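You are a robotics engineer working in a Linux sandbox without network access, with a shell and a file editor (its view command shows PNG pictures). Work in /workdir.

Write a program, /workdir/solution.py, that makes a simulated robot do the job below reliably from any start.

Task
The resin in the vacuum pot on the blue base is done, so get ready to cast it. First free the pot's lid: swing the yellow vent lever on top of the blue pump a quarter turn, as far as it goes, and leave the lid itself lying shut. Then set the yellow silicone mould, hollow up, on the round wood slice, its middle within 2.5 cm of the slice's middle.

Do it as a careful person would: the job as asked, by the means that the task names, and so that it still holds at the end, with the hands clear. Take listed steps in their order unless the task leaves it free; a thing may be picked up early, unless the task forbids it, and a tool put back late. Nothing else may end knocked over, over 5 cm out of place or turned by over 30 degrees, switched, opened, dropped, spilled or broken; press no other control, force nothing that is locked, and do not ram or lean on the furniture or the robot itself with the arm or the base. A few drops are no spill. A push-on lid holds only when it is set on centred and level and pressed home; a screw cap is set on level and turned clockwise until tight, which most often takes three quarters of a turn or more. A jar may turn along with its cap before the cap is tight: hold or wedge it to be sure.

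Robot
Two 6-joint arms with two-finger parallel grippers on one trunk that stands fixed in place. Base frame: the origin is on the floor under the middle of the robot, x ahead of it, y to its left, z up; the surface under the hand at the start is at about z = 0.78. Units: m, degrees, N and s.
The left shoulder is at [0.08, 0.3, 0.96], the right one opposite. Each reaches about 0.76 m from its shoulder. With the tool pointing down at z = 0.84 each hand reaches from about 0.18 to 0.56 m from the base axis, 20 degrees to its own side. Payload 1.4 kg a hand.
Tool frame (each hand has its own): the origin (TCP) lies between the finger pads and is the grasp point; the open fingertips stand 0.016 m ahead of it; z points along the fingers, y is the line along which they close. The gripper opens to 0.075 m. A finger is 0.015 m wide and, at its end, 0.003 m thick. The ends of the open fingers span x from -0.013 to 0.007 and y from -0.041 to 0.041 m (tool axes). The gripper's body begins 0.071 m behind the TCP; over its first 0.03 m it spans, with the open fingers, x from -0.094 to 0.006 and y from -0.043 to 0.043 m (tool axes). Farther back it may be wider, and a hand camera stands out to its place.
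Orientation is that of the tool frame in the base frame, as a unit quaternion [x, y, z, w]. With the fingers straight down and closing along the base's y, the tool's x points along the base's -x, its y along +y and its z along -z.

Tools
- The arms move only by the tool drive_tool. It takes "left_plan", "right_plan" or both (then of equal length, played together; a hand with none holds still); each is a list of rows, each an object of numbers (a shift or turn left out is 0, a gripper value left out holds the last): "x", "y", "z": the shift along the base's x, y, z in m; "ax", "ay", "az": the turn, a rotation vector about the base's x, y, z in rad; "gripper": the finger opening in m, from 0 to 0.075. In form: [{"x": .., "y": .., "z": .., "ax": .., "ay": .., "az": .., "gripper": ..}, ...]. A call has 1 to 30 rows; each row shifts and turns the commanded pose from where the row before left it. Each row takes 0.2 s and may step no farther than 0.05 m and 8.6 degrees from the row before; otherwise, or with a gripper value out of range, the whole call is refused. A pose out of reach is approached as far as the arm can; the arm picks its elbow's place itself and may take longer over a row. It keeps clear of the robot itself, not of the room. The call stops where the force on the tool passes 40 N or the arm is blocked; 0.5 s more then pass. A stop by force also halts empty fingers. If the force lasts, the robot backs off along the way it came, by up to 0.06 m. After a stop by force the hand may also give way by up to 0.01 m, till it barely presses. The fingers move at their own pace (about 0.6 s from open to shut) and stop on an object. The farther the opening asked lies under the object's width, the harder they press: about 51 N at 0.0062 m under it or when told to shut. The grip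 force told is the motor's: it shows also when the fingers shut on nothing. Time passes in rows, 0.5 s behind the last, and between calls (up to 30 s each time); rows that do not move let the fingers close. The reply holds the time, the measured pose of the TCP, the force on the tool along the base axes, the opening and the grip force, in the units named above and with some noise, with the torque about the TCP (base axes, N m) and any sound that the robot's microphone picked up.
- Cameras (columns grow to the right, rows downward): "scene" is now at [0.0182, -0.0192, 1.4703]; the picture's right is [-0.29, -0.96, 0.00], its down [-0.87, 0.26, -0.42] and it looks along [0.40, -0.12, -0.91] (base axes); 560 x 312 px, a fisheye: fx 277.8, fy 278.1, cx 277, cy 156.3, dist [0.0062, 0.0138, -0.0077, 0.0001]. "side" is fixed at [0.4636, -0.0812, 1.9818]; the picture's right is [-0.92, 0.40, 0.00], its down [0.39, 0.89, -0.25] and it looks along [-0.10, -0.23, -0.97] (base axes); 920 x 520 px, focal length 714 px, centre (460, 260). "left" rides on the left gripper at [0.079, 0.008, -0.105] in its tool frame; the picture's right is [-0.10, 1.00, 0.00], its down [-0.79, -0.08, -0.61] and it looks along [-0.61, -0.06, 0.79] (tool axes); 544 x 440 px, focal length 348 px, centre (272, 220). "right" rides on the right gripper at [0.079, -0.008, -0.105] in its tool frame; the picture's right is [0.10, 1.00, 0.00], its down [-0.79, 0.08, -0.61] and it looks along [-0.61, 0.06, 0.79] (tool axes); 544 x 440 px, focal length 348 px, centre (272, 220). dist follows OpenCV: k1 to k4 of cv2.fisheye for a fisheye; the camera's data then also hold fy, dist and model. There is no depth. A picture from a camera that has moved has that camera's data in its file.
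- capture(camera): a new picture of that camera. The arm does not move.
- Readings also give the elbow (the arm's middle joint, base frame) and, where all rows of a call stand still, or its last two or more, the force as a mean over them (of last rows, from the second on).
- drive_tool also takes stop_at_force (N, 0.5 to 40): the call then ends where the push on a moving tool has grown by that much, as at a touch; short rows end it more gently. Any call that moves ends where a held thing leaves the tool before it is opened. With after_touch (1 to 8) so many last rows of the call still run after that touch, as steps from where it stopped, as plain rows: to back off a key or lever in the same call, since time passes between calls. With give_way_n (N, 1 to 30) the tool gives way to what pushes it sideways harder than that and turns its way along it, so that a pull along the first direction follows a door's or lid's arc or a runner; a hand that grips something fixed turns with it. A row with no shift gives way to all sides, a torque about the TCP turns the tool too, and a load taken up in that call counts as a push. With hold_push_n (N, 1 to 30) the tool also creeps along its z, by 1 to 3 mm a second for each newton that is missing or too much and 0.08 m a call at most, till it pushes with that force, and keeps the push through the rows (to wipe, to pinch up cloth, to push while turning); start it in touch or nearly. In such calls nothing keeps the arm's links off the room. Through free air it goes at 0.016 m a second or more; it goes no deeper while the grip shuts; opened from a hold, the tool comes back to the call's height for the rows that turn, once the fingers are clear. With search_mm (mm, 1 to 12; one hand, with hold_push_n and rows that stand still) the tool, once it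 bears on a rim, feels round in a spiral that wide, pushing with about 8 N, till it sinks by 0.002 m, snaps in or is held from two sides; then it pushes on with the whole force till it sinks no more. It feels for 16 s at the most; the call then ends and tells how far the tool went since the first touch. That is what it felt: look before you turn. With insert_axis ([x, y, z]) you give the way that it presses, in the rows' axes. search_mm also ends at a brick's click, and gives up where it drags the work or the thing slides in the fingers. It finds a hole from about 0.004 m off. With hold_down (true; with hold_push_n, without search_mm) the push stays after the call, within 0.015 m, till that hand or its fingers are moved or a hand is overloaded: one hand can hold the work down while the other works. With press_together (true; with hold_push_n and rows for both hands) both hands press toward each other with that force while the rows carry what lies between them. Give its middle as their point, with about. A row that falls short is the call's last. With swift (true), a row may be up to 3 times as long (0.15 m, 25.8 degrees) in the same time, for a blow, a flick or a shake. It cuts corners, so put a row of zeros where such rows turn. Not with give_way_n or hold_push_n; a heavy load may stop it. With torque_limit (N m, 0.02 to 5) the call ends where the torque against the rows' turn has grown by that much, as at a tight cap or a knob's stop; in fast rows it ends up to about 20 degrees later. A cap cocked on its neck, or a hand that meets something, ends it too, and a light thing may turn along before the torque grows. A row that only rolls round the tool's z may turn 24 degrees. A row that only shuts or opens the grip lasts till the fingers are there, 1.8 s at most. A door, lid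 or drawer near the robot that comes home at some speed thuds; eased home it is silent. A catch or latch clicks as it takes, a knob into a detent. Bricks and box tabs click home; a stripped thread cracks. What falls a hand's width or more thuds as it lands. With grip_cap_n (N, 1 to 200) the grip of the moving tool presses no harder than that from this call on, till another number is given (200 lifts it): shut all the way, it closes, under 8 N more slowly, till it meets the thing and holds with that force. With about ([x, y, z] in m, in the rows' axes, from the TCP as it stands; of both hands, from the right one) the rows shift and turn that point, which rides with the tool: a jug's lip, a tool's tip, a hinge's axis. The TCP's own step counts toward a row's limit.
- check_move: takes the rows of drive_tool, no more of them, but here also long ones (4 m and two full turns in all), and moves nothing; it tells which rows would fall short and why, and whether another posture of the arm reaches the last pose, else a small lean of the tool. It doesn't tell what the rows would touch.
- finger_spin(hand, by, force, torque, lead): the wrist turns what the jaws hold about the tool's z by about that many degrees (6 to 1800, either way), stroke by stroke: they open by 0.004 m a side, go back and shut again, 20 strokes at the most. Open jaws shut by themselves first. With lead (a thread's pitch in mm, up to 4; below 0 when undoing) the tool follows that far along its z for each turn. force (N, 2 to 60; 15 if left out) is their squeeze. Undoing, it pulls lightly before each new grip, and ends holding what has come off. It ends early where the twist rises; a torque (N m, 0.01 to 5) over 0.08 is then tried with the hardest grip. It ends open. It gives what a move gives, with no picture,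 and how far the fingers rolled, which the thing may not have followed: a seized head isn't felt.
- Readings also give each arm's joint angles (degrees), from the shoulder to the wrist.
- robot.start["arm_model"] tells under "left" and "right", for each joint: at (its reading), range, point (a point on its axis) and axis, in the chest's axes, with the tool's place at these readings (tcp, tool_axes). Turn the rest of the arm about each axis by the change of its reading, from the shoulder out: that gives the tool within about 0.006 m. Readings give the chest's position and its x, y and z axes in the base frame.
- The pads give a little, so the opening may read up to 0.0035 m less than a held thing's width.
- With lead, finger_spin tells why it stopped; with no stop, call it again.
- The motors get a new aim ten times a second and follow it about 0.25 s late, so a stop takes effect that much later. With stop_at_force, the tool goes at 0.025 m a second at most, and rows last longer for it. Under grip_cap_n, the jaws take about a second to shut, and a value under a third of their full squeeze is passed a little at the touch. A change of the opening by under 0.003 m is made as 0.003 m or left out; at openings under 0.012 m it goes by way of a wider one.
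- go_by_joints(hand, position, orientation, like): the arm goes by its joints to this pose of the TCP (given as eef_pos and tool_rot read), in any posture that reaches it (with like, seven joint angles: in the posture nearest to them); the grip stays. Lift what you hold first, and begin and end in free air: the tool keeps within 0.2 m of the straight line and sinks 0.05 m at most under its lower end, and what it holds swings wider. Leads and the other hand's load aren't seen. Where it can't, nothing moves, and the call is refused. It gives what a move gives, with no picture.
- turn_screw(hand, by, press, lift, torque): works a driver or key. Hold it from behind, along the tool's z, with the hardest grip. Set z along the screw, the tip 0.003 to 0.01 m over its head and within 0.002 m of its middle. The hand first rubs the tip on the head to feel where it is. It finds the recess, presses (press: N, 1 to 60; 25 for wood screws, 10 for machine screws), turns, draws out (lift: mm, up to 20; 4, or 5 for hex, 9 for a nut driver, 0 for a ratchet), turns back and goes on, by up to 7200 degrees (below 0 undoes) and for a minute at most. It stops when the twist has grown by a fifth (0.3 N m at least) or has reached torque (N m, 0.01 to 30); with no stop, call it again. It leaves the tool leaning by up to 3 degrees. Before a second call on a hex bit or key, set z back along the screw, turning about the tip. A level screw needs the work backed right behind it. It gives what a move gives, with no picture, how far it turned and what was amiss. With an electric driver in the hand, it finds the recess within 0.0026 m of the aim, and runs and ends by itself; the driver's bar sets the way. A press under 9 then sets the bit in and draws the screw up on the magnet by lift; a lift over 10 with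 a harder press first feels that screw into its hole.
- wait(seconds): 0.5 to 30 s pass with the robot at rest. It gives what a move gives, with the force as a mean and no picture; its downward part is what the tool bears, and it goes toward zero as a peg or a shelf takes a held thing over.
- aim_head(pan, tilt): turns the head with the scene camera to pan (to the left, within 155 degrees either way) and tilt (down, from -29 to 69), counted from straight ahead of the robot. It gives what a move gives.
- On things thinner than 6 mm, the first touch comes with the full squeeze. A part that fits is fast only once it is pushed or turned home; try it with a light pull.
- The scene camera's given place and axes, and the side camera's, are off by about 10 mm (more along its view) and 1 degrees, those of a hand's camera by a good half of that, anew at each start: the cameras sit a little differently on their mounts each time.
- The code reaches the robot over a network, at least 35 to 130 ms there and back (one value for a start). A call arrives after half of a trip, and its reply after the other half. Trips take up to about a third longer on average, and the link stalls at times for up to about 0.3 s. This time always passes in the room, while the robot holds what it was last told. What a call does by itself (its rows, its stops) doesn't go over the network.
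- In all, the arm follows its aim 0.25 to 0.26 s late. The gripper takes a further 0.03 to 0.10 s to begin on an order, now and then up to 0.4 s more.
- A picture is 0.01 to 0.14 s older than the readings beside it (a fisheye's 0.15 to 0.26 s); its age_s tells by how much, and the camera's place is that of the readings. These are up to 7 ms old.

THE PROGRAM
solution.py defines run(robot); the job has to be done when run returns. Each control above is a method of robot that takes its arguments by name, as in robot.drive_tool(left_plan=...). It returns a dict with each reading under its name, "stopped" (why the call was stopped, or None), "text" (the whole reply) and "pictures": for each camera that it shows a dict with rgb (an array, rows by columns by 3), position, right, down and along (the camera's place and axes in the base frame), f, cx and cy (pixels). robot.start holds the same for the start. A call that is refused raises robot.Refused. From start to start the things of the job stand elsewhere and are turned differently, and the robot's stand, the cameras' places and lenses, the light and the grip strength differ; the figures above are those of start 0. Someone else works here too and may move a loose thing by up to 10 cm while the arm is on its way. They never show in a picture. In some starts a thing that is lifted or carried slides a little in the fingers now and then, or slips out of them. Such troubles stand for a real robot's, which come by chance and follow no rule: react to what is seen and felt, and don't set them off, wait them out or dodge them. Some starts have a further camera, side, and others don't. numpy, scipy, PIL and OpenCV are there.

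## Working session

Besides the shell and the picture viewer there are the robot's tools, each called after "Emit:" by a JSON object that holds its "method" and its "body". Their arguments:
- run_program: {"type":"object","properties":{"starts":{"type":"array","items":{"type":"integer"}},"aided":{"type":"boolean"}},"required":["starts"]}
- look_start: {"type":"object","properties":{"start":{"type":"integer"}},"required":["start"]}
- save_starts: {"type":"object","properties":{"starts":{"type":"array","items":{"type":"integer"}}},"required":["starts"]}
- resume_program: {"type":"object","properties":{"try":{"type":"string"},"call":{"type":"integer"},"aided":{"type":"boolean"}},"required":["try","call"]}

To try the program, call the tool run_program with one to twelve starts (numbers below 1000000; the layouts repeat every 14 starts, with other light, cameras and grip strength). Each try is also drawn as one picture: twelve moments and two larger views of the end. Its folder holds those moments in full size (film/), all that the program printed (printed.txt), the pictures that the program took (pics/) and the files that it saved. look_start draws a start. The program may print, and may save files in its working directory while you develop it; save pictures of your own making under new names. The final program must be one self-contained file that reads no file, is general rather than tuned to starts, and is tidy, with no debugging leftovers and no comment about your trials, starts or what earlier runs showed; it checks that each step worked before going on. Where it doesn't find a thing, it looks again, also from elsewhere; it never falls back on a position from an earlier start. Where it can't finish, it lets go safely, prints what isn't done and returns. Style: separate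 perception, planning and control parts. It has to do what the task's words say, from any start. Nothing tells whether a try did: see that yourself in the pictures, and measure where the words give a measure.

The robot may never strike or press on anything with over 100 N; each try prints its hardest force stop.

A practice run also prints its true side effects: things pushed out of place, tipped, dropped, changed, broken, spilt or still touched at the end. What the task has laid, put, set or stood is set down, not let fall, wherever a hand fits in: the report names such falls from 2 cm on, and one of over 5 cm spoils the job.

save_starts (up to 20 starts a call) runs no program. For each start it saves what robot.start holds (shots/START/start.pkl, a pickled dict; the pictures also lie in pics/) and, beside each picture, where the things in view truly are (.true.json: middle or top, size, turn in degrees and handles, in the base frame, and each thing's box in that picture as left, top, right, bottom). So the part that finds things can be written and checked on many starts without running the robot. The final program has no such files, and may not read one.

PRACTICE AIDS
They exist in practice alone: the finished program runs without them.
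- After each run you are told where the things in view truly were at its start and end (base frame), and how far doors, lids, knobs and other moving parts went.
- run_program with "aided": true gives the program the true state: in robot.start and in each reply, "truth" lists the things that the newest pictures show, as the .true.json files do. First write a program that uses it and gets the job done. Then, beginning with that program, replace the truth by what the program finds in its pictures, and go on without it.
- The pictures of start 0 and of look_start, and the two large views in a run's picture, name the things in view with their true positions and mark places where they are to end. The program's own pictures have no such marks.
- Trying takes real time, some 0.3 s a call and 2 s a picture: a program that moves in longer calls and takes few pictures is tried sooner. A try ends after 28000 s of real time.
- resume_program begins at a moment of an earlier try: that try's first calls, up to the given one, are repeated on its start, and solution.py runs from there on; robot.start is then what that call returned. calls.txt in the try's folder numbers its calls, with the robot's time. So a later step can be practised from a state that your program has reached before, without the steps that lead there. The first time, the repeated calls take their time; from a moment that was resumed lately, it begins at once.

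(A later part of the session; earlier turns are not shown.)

```bash
cd /workdir; cat src/21_plan.py src/30_arm.py
```

```text
@dataclass(frozen=True)
class Aim:
    """A goal for the tool: the TCP's place, and where the fingers point."""
    p: np.ndarray
    yaw: float
    pitch: float

    @classmethod
    def putting(cls, point, place, yaw, pitch):
        """The aim that puts a point of the tool at a place."""
        return cls(place - tool_axes(yaw, pitch) @ point, yaw, pitch)

    @classmethod
    def of(cls, tool):
        yaw = azimuth(tool.R[:, 1]) - 90
        return cls(tool.p, yaw, np.degrees(np.arctan2(-tool.R[2, 2], tool.R[:, 2] @ heading(yaw))))

    @property
    def pose(self):
        return Pose(self.p, tool_axes(self.yaw, self.pitch))

    def shifted(self, shift):
        return replace(self, p=self.p + shift)


def wrist_turn(model, aim):
    """The tool's yaw counted from the direction in which the arm stretches."""
    return wrap(aim.yaw - azimuth(aim.p - model.base))


def line(model, start, end):
    """Aims along a straight move; the wrist turns the way that keeps it off its ends."""
    swing = wrap(azimuth(end.p - model.base) - azimuth(start.p - model.base))
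    yaw = swing + wrist_turn(model, end) - wrist_turn(model, start)
    shares = np.linspace(0, 1, 2 + int(abs(yaw) / 45))[1:]
    return [Aim(start.p + s * (end.p - start.p), start.yaw + s * yaw, start.pitch + s * (end.pitch - start.pitch))
            for s in shares]


TUCK_RADIUS = 0.28


def tucked(model, bearing):
    """The hand drawn in, above all that stands on the table, on this side of its shoulder."""
    return Aim(model.base + TUCK_RADIUS * heading(bearing) + 0.05 * UP, bearing, 65.0)


def route(model, start, end):
    """A way that lifts the hand, draws it in, swings it round the shoulder and reaches out again."""
    first = azimuth(start.p - model.base)
    outward = np.linalg.norm((start.p - model.base)[:2]) - TUCK_RADIUS
    lifted = start.shifted(UP * np.clip(model.base[2] - start.p[2], 0, 0.05) - heading(first) * np.clip(outward, 0, 0.03))
    swing = wrap(azimuth(end.p - model.base) - first)
    arc = [tucked(model, first + s * swing) for s in np.linspace(0, 1, 2 + int(abs(swing) / 20))]
    return [lifted] + line(model, lifted, arc[0]) + arc[1:] + line(model, arc[-1], end)


# The lever is pushed round with the inner face of the open -y finger, which stays clear of the pot.
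PUSH_TIP = np.array([0.0, -OPEN / 2, 0.016])
PUSH_Z, OVERLAP, STAND_OFF, OVERSHOOT = LEVER_Z - 0.002, 0.012, 0.011, 0.01


@dataclass(frozen=True)
class Push:
    """How the hand stands for the lever: its yaw in the pump's frame and its pitch."""
    side: str
    yaw: float
    pitch: float

    def aim(self, pump, angle, gap, back=0.0):
        """The finger `gap` short of touching the lever at this angle, drawn back by `back`."""
        along, ahead = heading(-90 - angle), heading(-180 - angle)
        if angle + self.yaw < 90:
            tip = LEVER_REACH * along + OVERLAP * heading(self.yaw) - gap * heading(self.yaw + 90)
        else:
            tip = (LEVER_REACH - OVERLAP) * along - gap * ahead
        tip = tip - LEVER_HALF_WIDTH * ahead - back * heading(self.yaw) + PUSH_Z * UP
        return Aim.putting(PUSH_TIP, pump(tip), pump.yaw + self.yaw, self.pitch)

    def stroke(self, pump, angle):
        """From touching the lever to pressing it on its stop; a finger nearly square to it drags it by friction."""
        press = np.interp(self.yaw, (10, 40), (0.008, 0.004))
        angles = np.arange(LEVER_TRAVEL, angle, -6)[::-1]
        return [self.aim(pump, a, -press) for a in (angle, *angles)] + [self.aim(pump, LEVER_TRAVEL, -OVERSHOOT)]

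    def viewpoint(self, model, pump):
        """Above and before the lever, with the pump's top and front in the hand's camera."""
        place = self.aim(pump, 0, STAND_OFF, 0.06).p + 0.07 * UP
        inward = unit((model.base - place) * [1, 1, 0])
        aims = (Aim(place + step * inward, pump.yaw + self.yaw - 10, 40.0) for step in np.arange(0, 0.3, 0.005))
        return next((aim for aim in aims if model.solve(aim.pose)[1] > 0.015), None)


def plan_push(models, pump):
    """The hand and stance that reach the whole stroke, as much from the lever's side as can be."""
    def merit(push):
        ends = (push.aim(pump, 0, STAND_OFF), push.aim(pump, LEVER_TRAVEL, -OVERSHOOT))
        slack, margin = np.min([models[push.side].solve(aim.pose)[1:] for aim in ends], axis=0)
        if slack < -0.03 or margin < 3:
            return -np.inf
        return np.sqrt(60 * push.yaw) + 0.3 * push.pitch - 1500 * max(0, 0.015 - slack) - 2 * max(0, 15 - margin)

    best = max(itertools.starmap(Push, itertools.product(models, range(2, 63, 2), range(0, 31, 5))), key=merit)
    return best if np.isfinite(merit(best)) else None


# The mould is taken across its width, with the fingertips on what it lies on.
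GRASP_TIP = np.array([0.002, 0.0, 0.016])
HOVER, ABOVE, CARRY = 0.09, 0.033, 0.015


def clearance(tool, obstacles):
    """The least distance from the hand to the obstacles, each a frame with a box in it."""
    points = tool(HAND)
    distances = []
    for frame, (low, high) in obstacles:
        local = frame.inverse()(points)
        distances.append(np.linalg.norm(np.maximum(np.maximum(low - local, local - high), 0), axis=1).min())
    return min(distances)


def comfort(model, aim, obstacles):
    """How easily the arm holds an aim and hovers above it: 1 is at ease, under 0 it cannot."""
    rates = [1.0]
    for pose in (aim.pose, aim.shifted(HOVER * UP).pose):
        _, slack, margin = model.solve(pose)
        rates += [slack / 0.05, (margin - 3) / 17, (clearance(pose, obstacles) - 0.01) / 0.03]
    return min(rates)


def plan_put(model, held, place, start, obstacles):
    """The aim that sets the tool point `held` at a place, tilted as at `start`, and its merit."""
    def merit(aim):
        return comfort(model, aim, obstacles) - abs(wrap(aim.yaw - start.yaw)) / 600

    best = max((Aim.putting(held, place, start.yaw + yaw, start.pitch) for yaw in range(0, 360, 10)), key=merit)
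    return best, merit(best)


def plan_pick(models, mould, place, obstacles):
    """The side and aim for taking the mould such that the same hand can set it down at a place."""
    options = []
    for side, flip, pitch in itertools.product(models, (0, 180), range(50, 111, 10)):
        pick = Aim.putting(GRASP_TIP, mould.p, mould.yaw + flip, pitch)
        ease = comfort(models[side], pick, obstacles[side])
        if ease > 0:
            ease = min(ease, plan_put(models[side], GRASP_TIP, place, pick, obstacles[side])[1])
            stretch = np.linalg.norm(mould.p - models[side].base) + np.linalg.norm(place - models[side].base)
            options += [(ease - abs(pitch - 85) / 150 - stretch / 2, side, pick)] * int(ease > 0)
    return max(options, key=lambda option: option[0])[1:] if options else None


# ---------------------------------------------------------------------------
# Control
# ---------------------------------------------------------------------------

FAST, SLOW, GENTLE = 0.03, 0.01, 0.004  # metres a row
GRIP_FORCE = 25
MOST_BIAS = 0.03


class Setback(Exception):
    """A step went wrong; it may be tried again."""


class Arm:
    """One arm with its gripper and camera.

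    The joints are soft, so the arm is sent to its aim plus a `bias` that `settle` learns.
    """

    def __init__(self, robot, side):
        self.robot, self.side = robot, side
        self.model = ArmModel(robot.start, side)
        self._read(robot.start)
        self.command, self.bias = self.pose, np.zeros(3)
        self.home = self.aim = Aim.of(self.pose)
        self.nominal = Picture(robot.start["pictures"][side]).pose.inverse() @ self.pose
        self.tool, self.tool_quality = self.nominal, 0.0

    def _read(self, reply):
        rotation = Rotation.from_quat(reply[f"{self.side}_tool_rot"]).as_matrix()
        self.pose = Pose(np.array(reply[f"{self.side}_eef_pos"], float), rotation)
        self.gap = reply[f"{self.side}_finger_gap"]

    def _drive(self, rows, **options):
        for first in range(0, len(rows), 30):
            reply = self.robot.drive_tool(**{f"{self.side}_plan": rows[first:first + 30]}, **options)
            self._read(reply)
            if reply["stopped"]:
                self.command, self.aim, self.bias = self.pose, Aim.of(self.pose), np.zeros(3)
                raise Setback(f"the {self.side} arm was stopped: {reply['stopped']}")

    def move(self, aims, step=FAST):
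        rows = []
        for aim in aims:
            goal = aim.pose.shifted(self.bias)
            shift, rotation = goal.p - self.command.p, turn_between(self.command.R, goal.R)
            count = int(np.ceil(max(np.linalg.norm(shift) / step, np.linalg.norm(rotation) / (200 * step), 1)))
            values = (np.r_[shift, np.radians(rotation)] / count).tolist()
            rows += [dict(zip(("x", "y", "z", "ax", "ay", "az"), values))] * count
            self.command, self.aim = goal, aim
        self._drive(rows)

    def travel(self, aim):
        self.bias = np.zeros(3)
        self.move(route(self.model, self.aim, aim))

    def miss(self, point):
        """How far a point of the tool is from where the aim wants it."""
        return self.aim.pose(point) - self.pose(point)

    def settle(self, point, tolerance=0.002, effort=0.03):
        """Work against friction and sag until a point of the tool is in place.

        The bias changes by `effort` at most, which limits the force where something is in the way.
        """
        low, high = np.maximum(self.bias - effort, -MOST_BIAS), np.minimum(self.bias + effort, MOST_BIAS)
        before = np.full(3, np.inf)
        for _ in range(8):
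            miss = self.miss(point)
            stuck = np.abs(miss - before) < 0.0007
            nudge = np.sign(miss) * np.clip(np.abs(miss), 0.005 * stuck, 0.012) * (np.abs(miss) > tolerance * 0.7)
            bias = np.clip(self.bias + nudge, low, high)
            if np.abs(miss).max() < tolerance or np.allclose(bias, self.bias):
                return
            self.bias, before = bias, miss
            self.move([self.aim], SLOW)

    def grip(self, opening):
        self._drive([{"gripper": opening}], grip_cap_n=GRIP_FORCE)
        self._drive([{"gripper": opening}] * 2)

    def wait(self, seconds):
        self._read(self.robot.wait(seconds=seconds))

    def look(self):
        """A picture whose camera is placed as the fingers in it show, so that it agrees with the arm's readings."""
        self.wait(0.5)
        picture = Picture(self.robot.capture(camera=self.side)["pictures"][self.side])
        if self.gap > OPEN - 0.001 and self.tool_quality < 0.85:
            tool, quality = locate_tool(picture, self.nominal)
            if quality > self.tool_quality:
                self.tool, self.tool_quality = tool, quality
        picture.pose = picture.pose @ self.nominal @ self.tool.inverse()
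        picture.hidden, picture.doubt = gripper_mask(picture, self.tool, self.gap), 3.0
        return picture
```

```bash
cd /workdir; cat src/31_job.py; cat dev/debug.py dev/lib.py dev/t_rep.py
```

```text
class Job:
    """The two steps, each tried until it is seen to have worked."""
    HEAD_VIEWS = ((0, 55), (-45, 50), (45, 50), (0, 69), (-90, 50), (90, 50))
    WORK_AREA = (np.array([0.3, 0.0, TABLE_Z]), 0.7)
    CENTRED = 0.016

    def __init__(self, robot):
        self.robot = robot
        self.arms = {side: Arm(robot, side) for side in ("left", "right")}
        self.models = {side: arm.model for side, arm in self.arms.items()}
        self.chest = Pose(np.array(robot.start["chest position"]), np.array(robot.start["chest axes"]).T)
        self.pump = None
        self.last_seen = None

    # Looking from afar

    def head_picture(self, pan, tilt):
        self.robot.aim_head(pan=float(pan), tilt=float(tilt))
        self.robot.wait(seconds=0.5)
        return Picture(self.robot.capture(camera="scene")["pictures"]["scene"])

    def far_pictures(self):
        """Pictures of the room from all sides; at last with the arms drawn out of the way."""
        for arms_aside in (False, True):
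            if arms_aside:
                for side, bearing in (("left", 75), ("right", -75)):
                    self.arms[side].travel(tucked(self.models[side], bearing))
            for pan, tilt in self.HEAD_VIEWS:
                yield self.head_picture(pan, tilt)
            if "side" in self.robot.start["pictures"]:
                yield Picture(self.robot.capture(camera="side")["pictures"]["side"])

    def search(self, name, find):
        for picture in self.far_pictures():
            found = find(picture)
            if found is not None:
                return found
        raise Setback(f"{name} could not be found")

    def rest(self, arm):
        arm.travel(tucked(arm.model, azimuth(arm.home.p - arm.model.base)))

    # Step one: the lever

    def see_pump(self, arm, guess, angles, slack):
        """The pump as the hand's camera shows it, the same turned level, and the lever's angle."""
        for _ in range(2):
            picture, tip = arm.look(), arm.pose(PUSH_TIP)
            found = fit_pump_close(picture, tip, guess, angles, slack)
            if found is not None:
                return found[0], upright(found[0], tip), found[1]
        raise Setback("the hand's camera does not show the pump clearly")

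    def line_up(self, arm, push, seen, pump, angle):
        """Bring the finger in beside the lever's back, a little low, correcting by the hand's camera."""
        def aim(back):
            return push.aim(pump, angle, STAND_OFF, back).shifted(-0.005 * UP * (back == 0))

        for back, tolerance in ((0.05, 0.02), (0.025, 0.006), (0.0, 0.003)):
            for _ in range(3):
                arm.move([aim(back)], SLOW if back > 0.03 else GENTLE)
                arm.settle(PUSH_TIP, max(0.002, tolerance / 2))
                seen, pump, angle = self.see_pump(arm, seen, [angle], 0.015)
                miss = np.linalg.norm((aim(back).pose(PUSH_TIP) - arm.pose(PUSH_TIP)) * [1, 1, 0.5])
                if miss < tolerance:
                    break
        if miss > 0.015:
            raise Setback("the finger does not get to the lever")
        return pump, angle

    def push_lever(self, arm, push, pump, angle):
        """Rise to the lever, which takes up the shoulder's friction, and push it round step by step."""
        arm.move([push.aim(pump, angle, STAND_OFF)], GENTLE)
        arm.settle(PUSH_TIP)
        for aim in push.stroke(pump, angle):
            arm.move([aim], GENTLE)
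            arm.settle(PUSH_TIP, 0.004, 0.015)
        arm.bias *= UP
        arm.move([push.aim(pump, LEVER_TRAVEL, STAND_OFF)], GENTLE)

    def swing_lever(self):
        self.pump = self.search("the pump", find_pump)
        push = plan_push(self.models, self.pump)
        viewpoint = push and push.viewpoint(self.models[push.side], self.pump)
        if viewpoint is None:
            raise Setback("the lever is out of reach")
        arm = self.arms[push.side]
        try:
            arm.travel(viewpoint)
            seen, before = self.pump, -np.inf
            for _ in range(4):
                seen, pump, angle = self.see_pump(arm, seen, (0, 30, 60, 90), 0.025)
                at_stop = before > LEVER_TRAVEL - 8 and abs(angle - before) < 1.5
                if angle > LEVER_TRAVEL - 2.5 or at_stop:
                    return
                before = angle
                push = plan_push({arm.side: arm.model}, pump) or push
                try:
                    self.push_lever(arm, push, *self.line_up(arm, push, seen, pump, angle))
                finally:
                    arm.move([arm.aim.shifted(-0.06 * heading(arm.aim.yaw))], SLOW)
                    arm.bias = np.zeros(3)
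                    arm.move([viewpoint], SLOW * 1.5)
            raise Setback("the lever does not go all the way")
        finally:
            self.rest(arm)

    # Step two: the mould

    def obstacles(self, side):
        other = next(arm for arm in self.arms.values() if arm.side != side)
        return [(self.chest, CHEST_BOX), (self.pump, BODY_BOX), (self.pump, POT_BOX), (self.pump, PLINTH_BOX),
                (other.pose, (HAND.min(axis=0) - [0.03, 0.03, 0.15], HAND.max(axis=0) + 0.03))]

    def survey(self):
        """The mould's and the slice's poses, both from one distant picture."""
        def find_both(picture):
            mould = find_mould(picture, *self.WORK_AREA)
            disc = mould and find_slice(picture, *self.WORK_AREA, mould)
            if disc is None:
                return None
            disc, raised = resting(picture, disc, TABLE_Z), resting(picture, mould, TABLE_Z + SLICE_HEIGHT)
            return (raised if offset(raised, disc) < SLICE_RADIUS else resting(picture, mould, TABLE_Z)), disc

        return self.search("the mould and the slice", find_both)

    def see_mould(self, arm, near):
        for _ in range(2):
            picture = arm.look()
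            mould = find_mould(picture, near, 0.16)
            if mould is not None:
                return picture, mould
        raise Setback("the hand's camera does not show the mould")

    def pick(self, arm, pick, mould):
        """Come down round the mould, correcting by the hand's camera, and take it."""
        def aim(height):
            yaw = pick.yaw + wrap(mould.yaw - pick.yaw, 180)
            return Aim.putting(GRASP_TIP, mould.p + height * UP, yaw, pick.pitch)

        arm.travel(aim(HOVER))
        height = HOVER
        for _ in range(10):
            picture, seen = self.see_mould(arm, mould.p)
            tip = arm.pose(GRASP_TIP)
            mould = upright(seen, tip)
            along, across, above = np.abs(mould.inverse()(tip))
            askew = abs(wrap(mould.yaw - arm.aim.yaw, 180))
            if height == 0 and along < 0.01 and across < 0.006 and above < 0.004 and askew < 10:
                arm.grip(0.0)
                if not 0.04 < arm.gap < 0.068:
                    raise Setback("the fingers did not take the mould")
                return
            if height == HOVER and not shows_hollow(picture, seen):
                raise Setback("the mould does not lie hollow up")
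            if comfort(arm.model, aim(0), self.obstacles(arm.side)) < -0.2:
                raise Setback("the mould lies where this hand cannot take it")
            lined_up = height < HOVER and along < 0.01 and across < (0.004 if height else 0.006) and askew < 10
            if height == 0 and not lined_up:
                arm.move([arm.aim.shifted(ABOVE * UP)], SLOW)
            height = 0.0 if lined_up else ABOVE
            arm.move([aim(height)], GENTLE if lined_up else SLOW)
            arm.settle(GRASP_TIP, 0.002, 0.008 if lined_up else 0.03)
        raise Setback("the fingers do not get round the mould")

    def carry(self, arm, top):
        """Carry the mould low to over the slice, which the hand's camera finds there.

        Returns the tool point under the mould's middle and the middle of the slice's face.
        """
        held = GRASP_TIP
        for _ in range(6):
            goal, merit = plan_put(arm.model, held, top + CARRY * UP, arm.aim, self.obstacles(arm.side))
            if merit < -0.3:
                raise Setback("the slice lies where this hand cannot reach it")
            arm.move(line(arm.model, arm.aim, goal), SLOW)
            arm.settle(held, 0.003)
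            picture, mould = self.see_mould(arm, arm.pose(held))
            held = arm.pose.inverse()(mould.p)
            if np.linalg.norm(held - GRASP_TIP) > 0.04 or arm.gap < 0.04:
                raise Setback("the mould has slipped from the fingers")
            seen = find_slice(picture, top - SLICE_HEIGHT * UP, 0.16, mould)
            if seen is None:
                top = self.look_for_slice(arm, mould, top)
                continue
            top = upright(seen, mould.p).p + SLICE_HEIGHT * UP
            if np.linalg.norm((top - mould.p)[:2]) < 0.006:
                return held, top
        raise Setback("the mould could not be lined up with the slice")

    def look_for_slice(self, arm, mould, top):
        """Look for the slice with the head while the hand holds the mould."""
        for pan, tilt in self.HEAD_VIEWS[:4]:
            picture = self.head_picture(pan, tilt)
            disc = find_slice(picture, *self.WORK_AREA, mould)
            if disc is not None:
                return np.r_[resting(picture, disc, TABLE_Z).p[:2], top[2]]
        raise Setback("the slice is not where it was")

    def put(self, arm, disc, lift):
        """Lift the mould by `lift`, set it on the slice, or else back where it was taken."""
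        taken = arm.aim
        try:
            arm.move([taken.shifted((lift + CARRY) * UP)], GENTLE)
            arm.settle(GRASP_TIP, 0.004)
            held, top = self.carry(arm, np.r_[disc.p[:2], taken.pose(GRASP_TIP)[2] + lift])
        except Setback:
            if arm.gap > 0.04:
                arm.move(line(arm.model, arm.aim, taken.shifted((lift + CARRY) * UP)) + [taken], SLOW)
            raise
        arm.move([Aim.putting(held, top, arm.aim.yaw, arm.aim.pitch)], GENTLE)
        arm.settle(held, 0.003, 0.006)
        return top

    def let_go(self, arm):
        if arm.gap < OPEN - 0.003:
            arm.grip(OPEN)
        arm.move([arm.aim.shifted(0.06 * UP)], SLOW)

    def inspect(self, arm, top):
        """The mould and the slice as the hand's camera shows them from above."""
        picture, mould = self.see_mould(arm, top)
        if not shows_hollow(picture, mould):
            raise Setback("the mould does not lie hollow up")
        disc = find_slice(picture, top - SLICE_HEIGHT * UP, 0.16, mould)
        return disc and (upright(mould, mould.p), upright(disc, mould.p))

    def set_mould(self):
        (mould, disc), self.last_seen = self.last_seen or self.survey(), None
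        if offset(mould, disc) < self.CENTRED:
            return
        obstacles = {side: self.obstacles(side) for side in self.arms}
        plan = plan_pick(self.models, mould, disc.p + SLICE_HEIGHT * UP, obstacles)
        if plan is None:
            raise Setback("no hand reaches both the mould and the slice")
        arm = self.arms[plan[0]]
        try:
            try:
                self.pick(arm, plan[1], mould)
                top = self.put(arm, disc, 0.0 if offset(mould, disc) < SLICE_RADIUS else SLICE_HEIGHT)
            finally:
                self.let_go(arm)
            self.last_seen = self.inspect(arm, top)
        finally:
            self.rest(arm)
        if self.last_seen is None or offset(*self.last_seen) > self.CENTRED:
            raise Setback("the mould is not seen to lie centred on the slice")


def offset(one, other):
    return np.linalg.norm((one.p - other.p)[:2])


def attempt(step, tries):
    """Whether a step worked within so many tries."""
    for _ in range(tries):
        try:
            step()
            return True
        except Setback as setback:
            print(f"Setback: {setback}.")
    return False


def run(robot):
    job = Job(robot)
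    if not attempt(job.swing_lever, 3):
        print("Not done: the vent lever is not at its stop, and the mould is not on the slice.")
    elif not attempt(job.set_mould, 7):
        print("Not done: the pot is vented, but the mould is not seen to lie centred on the slice.")
    else:
        print("Done: the pot is vented and the mould lies on the slice.")

# ---- development logging ----
import builtins, traceback
np.set_printoptions(precision=1, suppress=True, linewidth=170)
_LOG = open('log.txt', 'w'); _N = [0]; _T = {}; _SAVE = []
def log(*a): builtins.print(f'[{_N[0]}]', *a, file=_LOG, flush=True)
def print(*a): builtins.print(*a); log('PRINT', *a)
class _Spy:
    def __init__(s, r): s._r = r; s.start = r.start; s.Refused = r.Refused; s.note(r.start)
    def note(s, r):
        for t in r.get('truth', []) or []: _T[t['name']] = t
    def __getattr__(s, name):
        f = getattr(s._r, name)
        def g(*a, **k):
            r = f(*a, **k); _N[0] += 1; s.note(r); _T['clock'] = r.get('clock', _T.get('clock'))
            for sd in ('left', 'right'):
                if sd + '_ft_force' in r: _T[sd] = np.array(r[sd + '_ft_force'])
            if r.get('stopped'): log('STOP', r['stopped'])
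            if name == 'drive_tool' and ('short' in r['text'] or 'sound' in r['text'] or 'heard' in r['text']): log('TEXT', [l for l in r['text'].split('\n') if 'short' in l or 'sound' in l or 'heard' in l])
            return r
        return g
def _fmt(r):
    if isinstance(r, Pose): return f'{r.p * 1000} yaw {r.yaw:.1f} up {np.degrees(r.R[:2, 2])}'
    if isinstance(r, tuple): return ' ; '.join(map(_fmt, r))
    if isinstance(r, Aim): return f'Aim {r.p * 1000} {r.yaw:.0f} {r.pitch:.0f}'
    return f'{r:.3f}' if isinstance(r, float) else str(r)
def _watch(name, keep=False):
    f = globals()[name]
    def g(*a, **k):
        if keep:
            import pickle
            p = a[0]; _SAVE.append((_N[0], name, p.pose.p, p.pose.R, p.doubt, np.packbits(p.hidden), [(x.p, x.R) if isinstance(x, Pose) else x for x in a[1:]], dict(_T))); pickle.dump(_SAVE, open('calls.pkl', 'wb'))
        r = f(*a, **k); log(name, _fmt(r)); return r
    globals()[name] = g
for _n in ('find_pump', 'fit_pump_close', 'find_mould', 'find_slice', 'shows_hollow'): _watch(_n, True)
for _n in ('plan_push', 'plan_pick'): _watch(_n)
def _method(cls, name, after):
    f = getattr(cls, name)
    def g(s, *a, **k):
        r = f(s, *a, **k); after(s, a, r); return r
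    setattr(cls, name, g)
def _tr():
    m = _T.get('yellow silicone mould', {}); v = _T.get('vent valve', {})
    return f"t={_T.get('clock')} lever {v.get('now')} mould {m.get('centre')} {m.get('yaw')} tilt {m.get('tilt')}"
_method(Arm, 'settle', lambda s, a, r: log('  settled miss', s.miss(a[0]) * 1000, 'bias', s.bias * 1000, 'F', _T.get(s.side), 'lever', _T.get('vent valve', {}).get('now')))
_method(Arm, 'grip', lambda s, a, r: log('  grip', a, s.gap, 'F', _T.get(s.side)))
_method(Arm, 'move', lambda s, a, r: len(a[0]) > 8 and log('  moved', len(a[0]), 'miss', s.miss(np.zeros(3)) * 1000, 'F', _T.get(s.side), _tr()))
_method(Arm, 'look', lambda s, a, r: log('look', s.side, 'tip', s.pose([0, 0, 0.016]) * 1000, f'q{s.tool_quality:.2f}', _tr()))
_method(Job, 'see_pump', lambda s, a, r: log('  tip in pump', r[1].inverse()(a[0].pose(PUSH_TIP)) * 1000, f'angle {r[2]:.1f}'))
_method(Job, 'see_mould', lambda s, a, r: log('  tip in mould', upright(r[1], a[0].pose(GRASP_TIP)).inverse()(a[0].pose(GRASP_TIP)) * 1000))
_run = run
def run(robot):
    try: _run(_Spy(robot))
    except Exception: log(traceback.format_exc()); raise
    log('END', _tr())
import glob,json,pickle,sys,time
for _f in sorted(glob.glob('/workdir/src/*.py')): exec(compile(open(_f).read(),_f,'exec'))
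np.set_printoptions(precision=3,suppress=True,linewidth=170)
def load(path):
    d=json.load(open(path+'.json')); d['rgb']=cv2.imread(path+'.png')[:,:,::-1]; return Picture(d)
def nominal(side):
    s=1 if side=='left' else -1
    C=Rotation.from_matrix(np.array([[-.098*s,.9952,0],[-.7874,-.0776*s,-.6116],[-.6086,-.06*s,.7912]]).T).as_matrix()
    return Pose(np.array([.079,.008*s,-.1055]),C).inverse()
def canvas(pic,g=0.7): return np.ascontiguousarray(((pic.rgb/255)**g*255).astype(np.uint8)[:,:,::-1])
def dots(im,uv,col=(0,255,0)):
    for u,v in np.round(uv).astype(int):
        if 0<=u<im.shape[1] and 0<=v<im.shape[0]: im[v,u]=col; im[min(v+1,im.shape[0]-1),u]=col
def montage(ims,cols,out='/workdir/dev/m0.png',sc=1):
    h=max(i.shape[0] for i in ims);w=max(i.shape[1] for i in ims);rows=-(-len(ims)//cols); M=np.zeros((rows*h,cols*w,3),np.uint8)
    for k,i in enumerate(ims): M[k//cols*h:k//cols*h+i.shape[0],k%cols*w:k%cols*w+i.shape[1]]=i
    cv2.imwrite(out,cv2.resize(M,None,fx=sc,fy=sc,interpolation=cv2.INTER_AREA))
def truth(s):
    t={}
    for f in sorted(glob.glob(f'/workdir/shots/{s}/pics/*.true.json')):
        for th in json.load(open(f))['things']: t[th['name']]=th
    v=t['vent valve']; m=t['yellow silicone mould']; w=t['large wood slice face']
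    d=np.array(v['handles'][0])-v['pivot']; h=round((azimuth(d)+90)/45)*45
    return dict(pump=level_pose(*v['pivot'][:2],.78,h),mould=level_pose(*m['centre'][:2],.78,m['yaw']+90),slice=level_pose(*w['top'][:2],.78,0))
def ortho(pic,frame,half,step,z=0):
    g=np.arange(-half,half,step); X,Y=np.meshgrid(g,-g); P=np.stack([X,Y,0*X+z],-1)
    return sample(pic.rgb,pic.project(frame(P)))
import os,re
def calls(run,names=None):
    """Replay records: (index, name, picture, args, truth, file)."""
    recs=pickle.load(open(f'/workdir/runs/{run}/calls.pkl','rb'))
    files=[f[:-5] for f in sorted(glob.glob(f'/workdir/runs/{run}/pics/*.json')) if 'true' not in f and not os.path.basename(f).startswith('000')]
    lines=[l for l in open(f'/workdir/runs/{run}/calls.txt')]
    order=sorted({r[0] for r in recs})
    P=[np.array(json.load(open(f+'.json'))['position']) for f in files]
    k=-1;last=None
    for n,name,p,R,doubt,hid,args,T in recs:
        if n!=last:
            k+=1;last=n
            while np.linalg.norm(P[k]-p)>0.03: k+=1
        if names and name not in names: continue
        pic=load(files[k]); pic.pose=Pose(p,R); pic.doubt=doubt; pic.hidden=np.unpackbits(hid)[:pic.light.size].reshape(pic.light.shape)>0
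        yield n,name,pic,[Pose(*a) if isinstance(a,tuple) and len(a)==2 and np.shape(a[1])==(3,3) else a for a in args],T,files[k]
def draw(pic,pose=None,clouds=(),label=''):
    im=canvas(pic,0.8); e=cv2.morphologyEx(pic.hidden.astype(np.uint8),cv2.MORPH_GRADIENT,np.ones((2,2)))>0; im[e]=(0,0,255)
    if pose is not None:
        for c in clouds:
            v=pic.pose.inverse()@pose; dots(im,pic.project(v(silhouette(pic,v,c,3)[0])))
    cv2.putText(im,label,(3,14),0,.5,(0,255,255)); return im
from lib import *
import sys
names=sys.argv[1].split(','); ims=[]; cnt=0
for run in sys.argv[2:]:
    for n,name,pic,args,T,f in calls(os.path.basename(run.rstrip('/')),names):
        r=globals()[name](pic,*args); cnt+=1
        if r is None or r is False:
            print(run,n,name,os.path.basename(f)); 
            ims.append(draw(pic,args[1] if name=='fit_pump_close' else None,(BODY,GAUGE,lever_frame(args[2][0])(LEVER)) if name=='fit_pump_close' else (),f'{run[-11:]} {n} {name}'))
print(cnt,'calls',len(ims),'fail')
if ims: montage(ims[:12],4,sc=0.85)
```

```bash
cd /workdir; cat runs/012_start3/log.txt | cut -c1-200 | head -150
```

```text
[3] find_pump [750.   22.4 780. ] yaw -0.6 up [0. 0.]
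[3] plan_push Push(side='right', yaw=52, pitch=0)
[6] look right tip [ 625.7  -75.5 1021.3] q0.84 t=10.0 lever 0.0 mould [0.23, 0.075, 0.788] 70.0 tilt 0
[6] fit_pump_close [773.2  18.3 796.2] yaw -0.1 up [-4.8  1.8] ; -0.807
[6]   tip in pump [-103.5 -129.9  230.7] angle -0.8
[6] plan_push Push(side='right', yaw=48, pitch=0)
[7]   settled miss [ 2.3 -1.  -3.8] bias [0. 0. 0.] F [-8.  -2.1  1.5] lever 0.0
[9] look right tip [713.1 -25.5 971.4] q0.86 t=16.4 lever 0.0 mould [0.23, 0.075, 0.788] 70.0 tilt 0
[9] fit_pump_close [768.7  23.3 796.8] yaw -2.9 up [-4.9  0.4] ; 0.208
[9]   tip in pump [ -9.2 -75.7 176.1] angle 0.2
[11]   settled miss [0.7 1.3 3. ] bias [ 0.   0.  -8.5] F [-10.5  -2.5   2.1] lever 0.0
[13] look right tip [728.6  -9.5 969.8] q0.86 t=20.6 lever 0.0 mould [0.23, 0.075, 0.788] 70.0 tilt 0
[13] fit_pump_close [765.9  27.5 795.5] yaw -2.6 up [-4.8  0.3] ; 0.723
[13]   tip in pump [  7.  -64.1 174.3] angle 0.7
[14]   settled miss [ 0.6  1.3 -0.1] bias [ 0.   0.  -8.5] F [-9.5 -4.6  0.6] lever 0.0
[16] look right tip [743.3  12.3 967.5] q0.86 t=23.8 lever 0.0 mould [0.23, 0.075, 0.788] 70.0 tilt 0
[16] fit_pump_close [764.   28.7 794.9] yaw -2.7 up [-4.7  0.2] ; 0.556
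[16]   tip in pump [ 22.4 -42.4 171.7] angle 0.6
[20]   settled miss [-0.6  1.4  0.2] bias [ 0.   0.  16.6] F [-8.4 -2.9 -2.3] lever 0.0
[24]   settled miss [-2.4  2.4 -3.9] bias [-2.9 12.1  1.6] F [-1.  -2.   0.4] lever 1.8
[26]   settled miss [0.2 1.5 0. ] bias [-8.7 12.1 -2.4] F [15.2  4.2 -2.1] lever 11.8
[32]   settled miss [ 2.4 -1.6 -1.2] bias [-5.   2.6  4. ] F [ 6.1  2.5 -0.6] lever 29.5
[35]   settled miss [ 1.5 -0.9 -3.4] bias [-2.   2.6 19. ] F [-3.  -1.2 -2.5] lever 32.3
[39]   settled miss [ 0.9 -0.2 -4. ] bias [-2.   2.6  4. ] F [2.9 1.2 0.2] lever 34.4
[41]   settled miss [-0.4  1.3  3.7] bias [-2.   2.6  8.2] F [ 5.   2.1 -1.6] lever 36.0
[42]   settled miss [-0.7  3.   3.4] bias [-2.   2.6  8.2] F [ 8.9  2.3 -1.2] lever 40.1
[44]   settled miss [-2.5  2.9  3.4] bias [-2.   7.  11.5] F [ 2.  -1.4 -2.2] lever 43.8
[46]   settled miss [0.4 0.9 2.7] bias [-6.1 11.6 11.5] F [ 8.8  2.  -1.8] lever 55.9
[47]   settled miss [-1.2  2.5  2.7] bias [-6.1 11.6 11.5] F [ 6.8  0.8 -1.7] lever 57.0
[48]   settled miss [-1.2  2.7  2.3] bias [-6.1 11.6 11.5] F [11.3  3.8 -2. ] lever 62.5
[49]   settled miss [-1.4  3.1  2.4] bias [-6.1 11.6 11.5] F [ 6.7  0.7 -1.9] lever 67.5
[50]   settled miss [-0.8  2.6  2.5] bias [-6.1 11.6 11.5] F [ 6.8  0.5 -0.9] lever 75.4
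[51]   settled miss [-0.4  2.   2.6] bias [-6.1 11.6 11.5] F [ 3.4 -0.4 -2. ] lever 82.9
[52]   settled miss [0.  3.3 2.2] bias [-6.1 11.6 11.5] F [ 4.5  0.2 -3.4] lever 86.6
[55]   settled miss [-1.4  3.7  0.6] bias [-6.1 21.1 14.5] F [-7.3 -6.2 -0.1] lever 90.0
[60]   settled miss [-1.3  8.5 -2.7] bias [-21.1  30.   14.5] F [10.1 -0.5 -0.4] lever 90.0
[65] look right tip [ 620.2  -72.6 1022. ] q0.86 t=72.0 lever 90.0 mould [0.23, 0.075, 0.788] 70.0 tilt 0
[65] fit_pump_close [773.3  16.7 797.1] yaw -0.1 up [-4.7  2.2] ; 89.509
[65]   tip in pump [-109.1 -126.3  229.9] angle 89.5
[69] find_mould [222.7  81.  763.7] yaw 155.3 up [0.1 0. ]
[69] find_slice [237.  213.6 773.3] yaw 1.4 up [0.  0.1]
[69] plan_pick left ; Aim [225.1  76.1 794.4] 335 110
[72] look left tip [220.4  80.1 868.9] q0.98 t=85.6 lever 90.0 mould [0.23, 0.075, 0.788] 70.0 tilt 0
[72] find_mould [228.   80.5 784.5] yaw 155.3 up [ 0.4 -1.8]
[72]   tip in mould [10.4  1.3 84.9]
[72] shows_hollow True
[74]   settled miss [-1.3 -0.3 -0.6] bias [ 0.   1.9 -3. ] F [-1.  -0.8  1.9] lever 90.0
[76] look left tip [231.6  77.2 817.6] q0.98 t=89.6 lever 90.0 mould [0.23, 0.075, 0.788] 70.0 tilt 0
[76] find_mould [229.5  81.  784.9] yaw 155.1 up [ 0.5 -2.2]
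[76]   tip in mould [-0.7  1.5 33.5]
[79]   settled miss [-0.9  1.  -1.7] bias [  0.    1.9 -10.1] F [0.1 0.9 5.7] lever 90.0
[81] look left tip [232.3  78.  785.8] q0.98 t=94.8 lever 90.0 mould [0.23, 0.075, 0.788] 70.0 tilt 0
[81] find_mould [229.9  80.6 784.4] yaw 154.9 up [ 1.5 -1.8]
[81]   tip in mould [-1.3  1.3  2.1]
[83]   grip (0.0,) 0.0543 F [ 0.6 -0.7  6.4]
[86]   settled miss [-0.9 -0.  -0. ] bias [ 2.8 -0.9  6.9] F [-2.5  3.1 -2.5] lever 90.0
[88]   settled miss [ 0.2  1.  -0.9] bias [-1.5 -0.9  3.6] F [ 5.  -0.2 -2.6] lever 90.0
[90] look left tip [236.4 212.  813.8] q0.98 t=110.2 lever 90.0 mould [0.237, 0.21, 0.817] 130.0 tilt 1
[90] find_mould [232.8 210.7 809.2] yaw 37.1 up [-0.6 -0.3]
[90]   tip in mould [ 1.9 -1.1  5.2]
[90] find_slice None
[93] find_slice None
[96] find_slice None
[99] find_slice None
[102] find_slice [235.8 212.9 774.5] yaw 2.8 up [0.  0.1]
[103]   settled miss [-0.2 -0.5 -0.4] bias [-1.5 -0.9  3.6] F [ 5.1 -1.6 -2.5] lever 90.0
[105] look left tip [237.4 213.8 818.7] q0.98 t=124.9 lever 90.0 mould [0.239, 0.212, 0.823] 140.0 tilt 1
[105] find_mould [233.6 211.7 813.8] yaw 46.6 up [-0.1 -0.7]
[105]   tip in mould [ 2.4 -1.3  5.6]
[105] find_slice None
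[108] find_slice [238.4 214.5 772.4] yaw 1.8 up [0.1 0. ]
[109]   settled miss [ 2.7  0.1 -0.3] bias [-1.5 -0.9  3.6] F [-1.2 -1.8 -1.7] lever 90.0
[111] look left tip [237.5 214.2 818.9] q0.98 t=129.5 lever 90.0 mould [0.239, 0.212, 0.823] 140.0 tilt 1
[111] find_mould [233.9 212.1 813.9] yaw 46.6 up [-0.1 -1. ]
[111]   tip in mould [ 2.2 -1.1  5.8]
[111] find_slice None
[114] find_slice [238.4 214.5 772.4] yaw 2.2 up [0.1 0. ]
[115]   settled miss [ 2.1  0.2 -0.2] bias [-1.5 -0.9  3.6] F [-0.3  0.1 -2.4] lever 90.0
[117] look left tip [237.8 214.2 819. ] q0.98 t=133.9 lever 90.0 mould [0.239, 0.213, 0.823] 140.0 tilt 1
[117] find_mould [234.1 212.2 813.9] yaw 46.5 up [ 0.2 -0.7]
[117]   tip in mould [ 2.1 -1.2  5.8]
[117] find_slice None
[120] find_slice [238.4 214.4 772.4] yaw 2.7 up [0.1 0. ]
[121]   settled miss [ 2.  -0.2 -0.3] bias [-1.5 -0.9  3.6] F [-0.6 -0.6 -1.7] lever 90.0
[123] look left tip [238.  214.3 819.1] q0.98 t=138.4 lever 90.0 mould [0.239, 0.213, 0.823] 140.0 tilt 1
[123] find_mould [234.5 212.1 814.2] yaw 46.9 up [-0.1 -0.7]
[123]   tip in mould [ 2.1 -1.   5.6]
[123] find_slice None
[126] find_slice [238.4 214.5 772.3] yaw 1.2 up [0.1 0. ]
[127]   settled miss [ 1.3  0.  -0.3] bias [-1.5 -0.9  3.6] F [ 0.7 -0.7 -1.2] lever 90.0
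[129] look left tip [238.4 214.3 819. ] q0.98 t=142.9 lever 90.0 mould [0.239, 0.213, 0.823] 140.0 tilt 1
[129] find_mould [234.6 212.2 814.2] yaw 46.8 up [ 0.2 -0.8]
[129]   tip in mould [ 2.2 -1.2  5.6]
[129] find_slice None
[132] find_slice [238.2 214.4 772.5] yaw 2.8 up [0.1 0. ]
[136]   grip (0.075,) 0.075 F [0.7 0.5 1. ]
[138] PRINT Setback: the mould could not be lined up with the slice.
[141] find_mould [225.7  78.7 764.7] yaw 155.7 up [0.1 0. ]
[141] find_slice [237.2 213.8 773. ] yaw 0.6 up [0.1 0.1]
[141] plan_pick left ; Aim [228.4  74.  794.4] 336 110
[144] look left tip [224.7  77.8 868. ] q0.98 t=171.7 lever 90.0 mould [0.233, 0.073, 0.788] 71.0 tilt 0
[144] find_mould [231.2  78.4 784.5] yaw 155.9 up [ 0.4 -1.8]
[144]   tip in mould [ 9.2  0.9 84.1]
[144] shows_hollow True
[146]   settled miss [-0.8  0.4  0.9] bias [-2.   0.  -1.7] F [-0.5 -0.7  1.7] lever 90.0
[148] look left tip [234.3  74.6 816. ] q0.98 t=175.5 lever 90.0 mould [0.233, 0.073, 0.788] 71.0 tilt 0
[148] find_mould [232.3  78.7 785. ] yaw 156.1 up [ 0.5 -2.2]
[148]   tip in mould [-0.9  1.9 31.8]
[149]   settled miss [-0.3  1.9 -1.7] bias [-2.   0.  -1.7] F [-0.8 -0.4  2.7] lever 90.0
[151] look left tip [234.5  74.8 785.9] q0.98 t=179.1 lever 90.0 mould [0.233, 0.073, 0.788] 71.0 tilt 0
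[151] find_mould [232.8  78.5 784.9] yaw 155.2 up [ 1.2 -1.8]
[151]   tip in mould [-1.1  2.6  1.8]
[153]   grip (0.0,) 0.0543 F [ 0.8 -1.   2.1]
[155]   settled miss [ 1.9 -1.7 -0.3] bias [-2.   0.   9.1] F [-0.1 -0.3 -2.8] lever 90.0
[158]   settled miss [-2.5 -1.1 -1.7] bias [-2.   0.   4.5] F [-1.2  0.   1.7] lever 90.0
[160] look left tip [239.3 213.8 814.9] q0.98 t=195.0 lever 90.0 mould [0.24, 0.212, 0.819] 131.0 tilt 1
[160] find_mould [235.6 212.5 810. ] yaw 37.5 up [ 0.1 -0.7]
[160]   tip in mould [ 1.9 -1.   5.6]
[160] find_slice None
[163] find_slice None
[166] find_slice None
[169] find_slice [234.4 206.1 774.7] yaw -2.9 up [ 0.1 -0. ]
[171]   settled miss [1.3 0.7 0.4] bias [-2.  -3.4  6.6] F [ 0.2  0.7 -3. ] lever 90.0
[173] look left tip [235.2 205.7 818.4] q0.98 t=206.7 lever 90.0 mould [0.237, 0.205, 0.822] 131.0 tilt 1
[173] find_mould [231.8 204.4 813.7] yaw 38.2 up [-0.6 -0.2]
[173]   tip in mould [ 1.6 -1.   5.3]
[173] find_slice None
[176] find_slice None
[179] find_slice None
[182] find_slice None
[185] find_slice None
[189]   grip (0.075,) 0.075 F [ 0.8 -1.1  1.1]
[191] PRINT Setback: the slice is not where it was.
[194] find_mould [231.   74.  765.9] yaw 157.5 up [0.1 0. ]
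[194] find_slice [237.  213.8 773. ] yaw 2.0 up [0.  0.1]
[194] plan_pick left ; Aim [233.9  69.7 794.4] 338 110
[197] look left tip [233.3  74.1 866.6] q0.98 t=244.9 lever 90.0 mould [0.239, 0.068, 0.788] 72.0 tilt 0
[197] find_mould [237.1  73.7 785.1] yaw 156.8 up [ 0.7 -1.8]
[197]   tip in mould [ 7.4 -0.8 82. ]
[197] shows_hollow True
[203]   settled miss [ 1.5 -0.3 -0.1] bias [-5.1 -0.9  4.3] F [ 1.3 -2.4 -0.9] lever 90.0
[205] look left tip [238.3  70.7 817.5] q0.98 t=252.0 lever 90.0 mould [0.239, 0.068, 0.788] 72.0 tilt 0
[205] find_mould [238.5  73.8 785.4] yaw 157.1 up [ 0.8 -2.3]
[205]   tip in mould [ 1.8  1.9 32.9]
[207]   settled miss [ 0.3  0.9 -1.6] bias [-5.1 -0.9  0. ] F [-0.5  0.5  2.2] lever 90.0
[209] look left tip [240.4  70.8 786.2] q0.98 t=256.4 lever 90.0 mould [0.239, 0.068, 0.788] 72.0 tilt 0
[209] find_mould [239.   73.6 784.7] yaw 156.4 up [ 1.4 -1.7]
[209]   tip in mould [-0.5  1.9  2.3]
[211]   grip (0.0,) 0.0543 F [ 0.7 -1.2  3.9]
[213]   settled miss [-0.3 -1.1  0. ] bias [-1.7 -0.9 10.1] F [-2.1  0.  -2.6] lever 90.0
```

```bash
cd /workdir/dev; python t_rep.py find_slice runs/012_start3; ls ../runs/012_start3
```

```text
runs/012_start3 90 find_slice 108_left
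runs/012_start3 93 find_slice 111_scene
runs/012_start3 96 find_slice 114_scene
runs/012_start3 99 find_slice 117_scene
runs/012_start3 105 find_slice 123_left
runs/012_start3 111 find_slice 129_left
runs/012_start3 117 find_slice 135_left
runs/012_start3 123 find_slice 141_left
runs/012_start3 129 find_slice 147_left
runs/012_start3 160 find_slice 183_left
runs/012_start3 163 find_slice 186_scene
runs/012_start3 166 find_slice 189_scene
runs/012_start3 173 find_slice 196_left
runs/012_start3 176 find_slice 199_scene
runs/012_start3 179 find_slice 202_scene
runs/012_start3 182 find_slice 205_scene
runs/012_start3 185 find_slice 208_scene
runs/012_start3 218 find_slice 244_left
runs/012_start3 224 find_slice 250_left
runs/012_start3 230 find_slice 256_left
runs/012_start3 233 find_slice 259_scene
runs/012_start3 236 find_slice 262_scene
runs/012_start3 239 find_slice 265_scene
runs/012_start3 242 find_slice 268_scene
runs/012_start3 279 find_slice 308_left
runs/012_start3 282 find_slice 311_scene
runs/012_start3 285 find_slice 314_scene
runs/012_start3 288 find_slice 317_scene
runs/012_start3 295 find_slice 324_left
runs/012_start3 301 find_slice 330_left
runs/012_start3 307 find_slice 336_left
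runs/012_start3 313 find_slice 342_left
runs/012_start3 319 find_slice 348_left
runs/012_start3 354 find_slice 384_left
runs/012_start3 361 find_slice 391_left
runs/012_start3 367 find_slice 397_left
runs/012_start3 373 find_slice 403_left
runs/012_start3 379 find_slice 409_left
runs/012_start3 385 find_slice 415_left
runs/012_start3 419 find_slice 450_left
runs/012_start3 422 find_slice 453_scene
runs/012_start3 425 find_slice 456_scene
runs/012_start3 433 find_slice 464_left
runs/012_start3 436 find_slice 467_scene
runs/012_start3 439 find_slice 470_scene
runs/012_start3 442 find_slice 473_scene
runs/012_start3 445 find_slice 476_scene
runs/012_start3 474 find_slice 506_left
runs/012_start3 481 find_slice 513_left
runs/012_start3 488 find_slice 520_left
runs/012_start3 491 find_slice 523_scene
runs/012_start3 494 find_slice 526_scene
runs/012_start3 497 find_slice 529_scene
runs/012_start3 500 find_slice 532_scene
85 calls 54 fail
calls.pkl
calls.txt
film
film.png
log.txt
pics
printed.txt
solution.py
```

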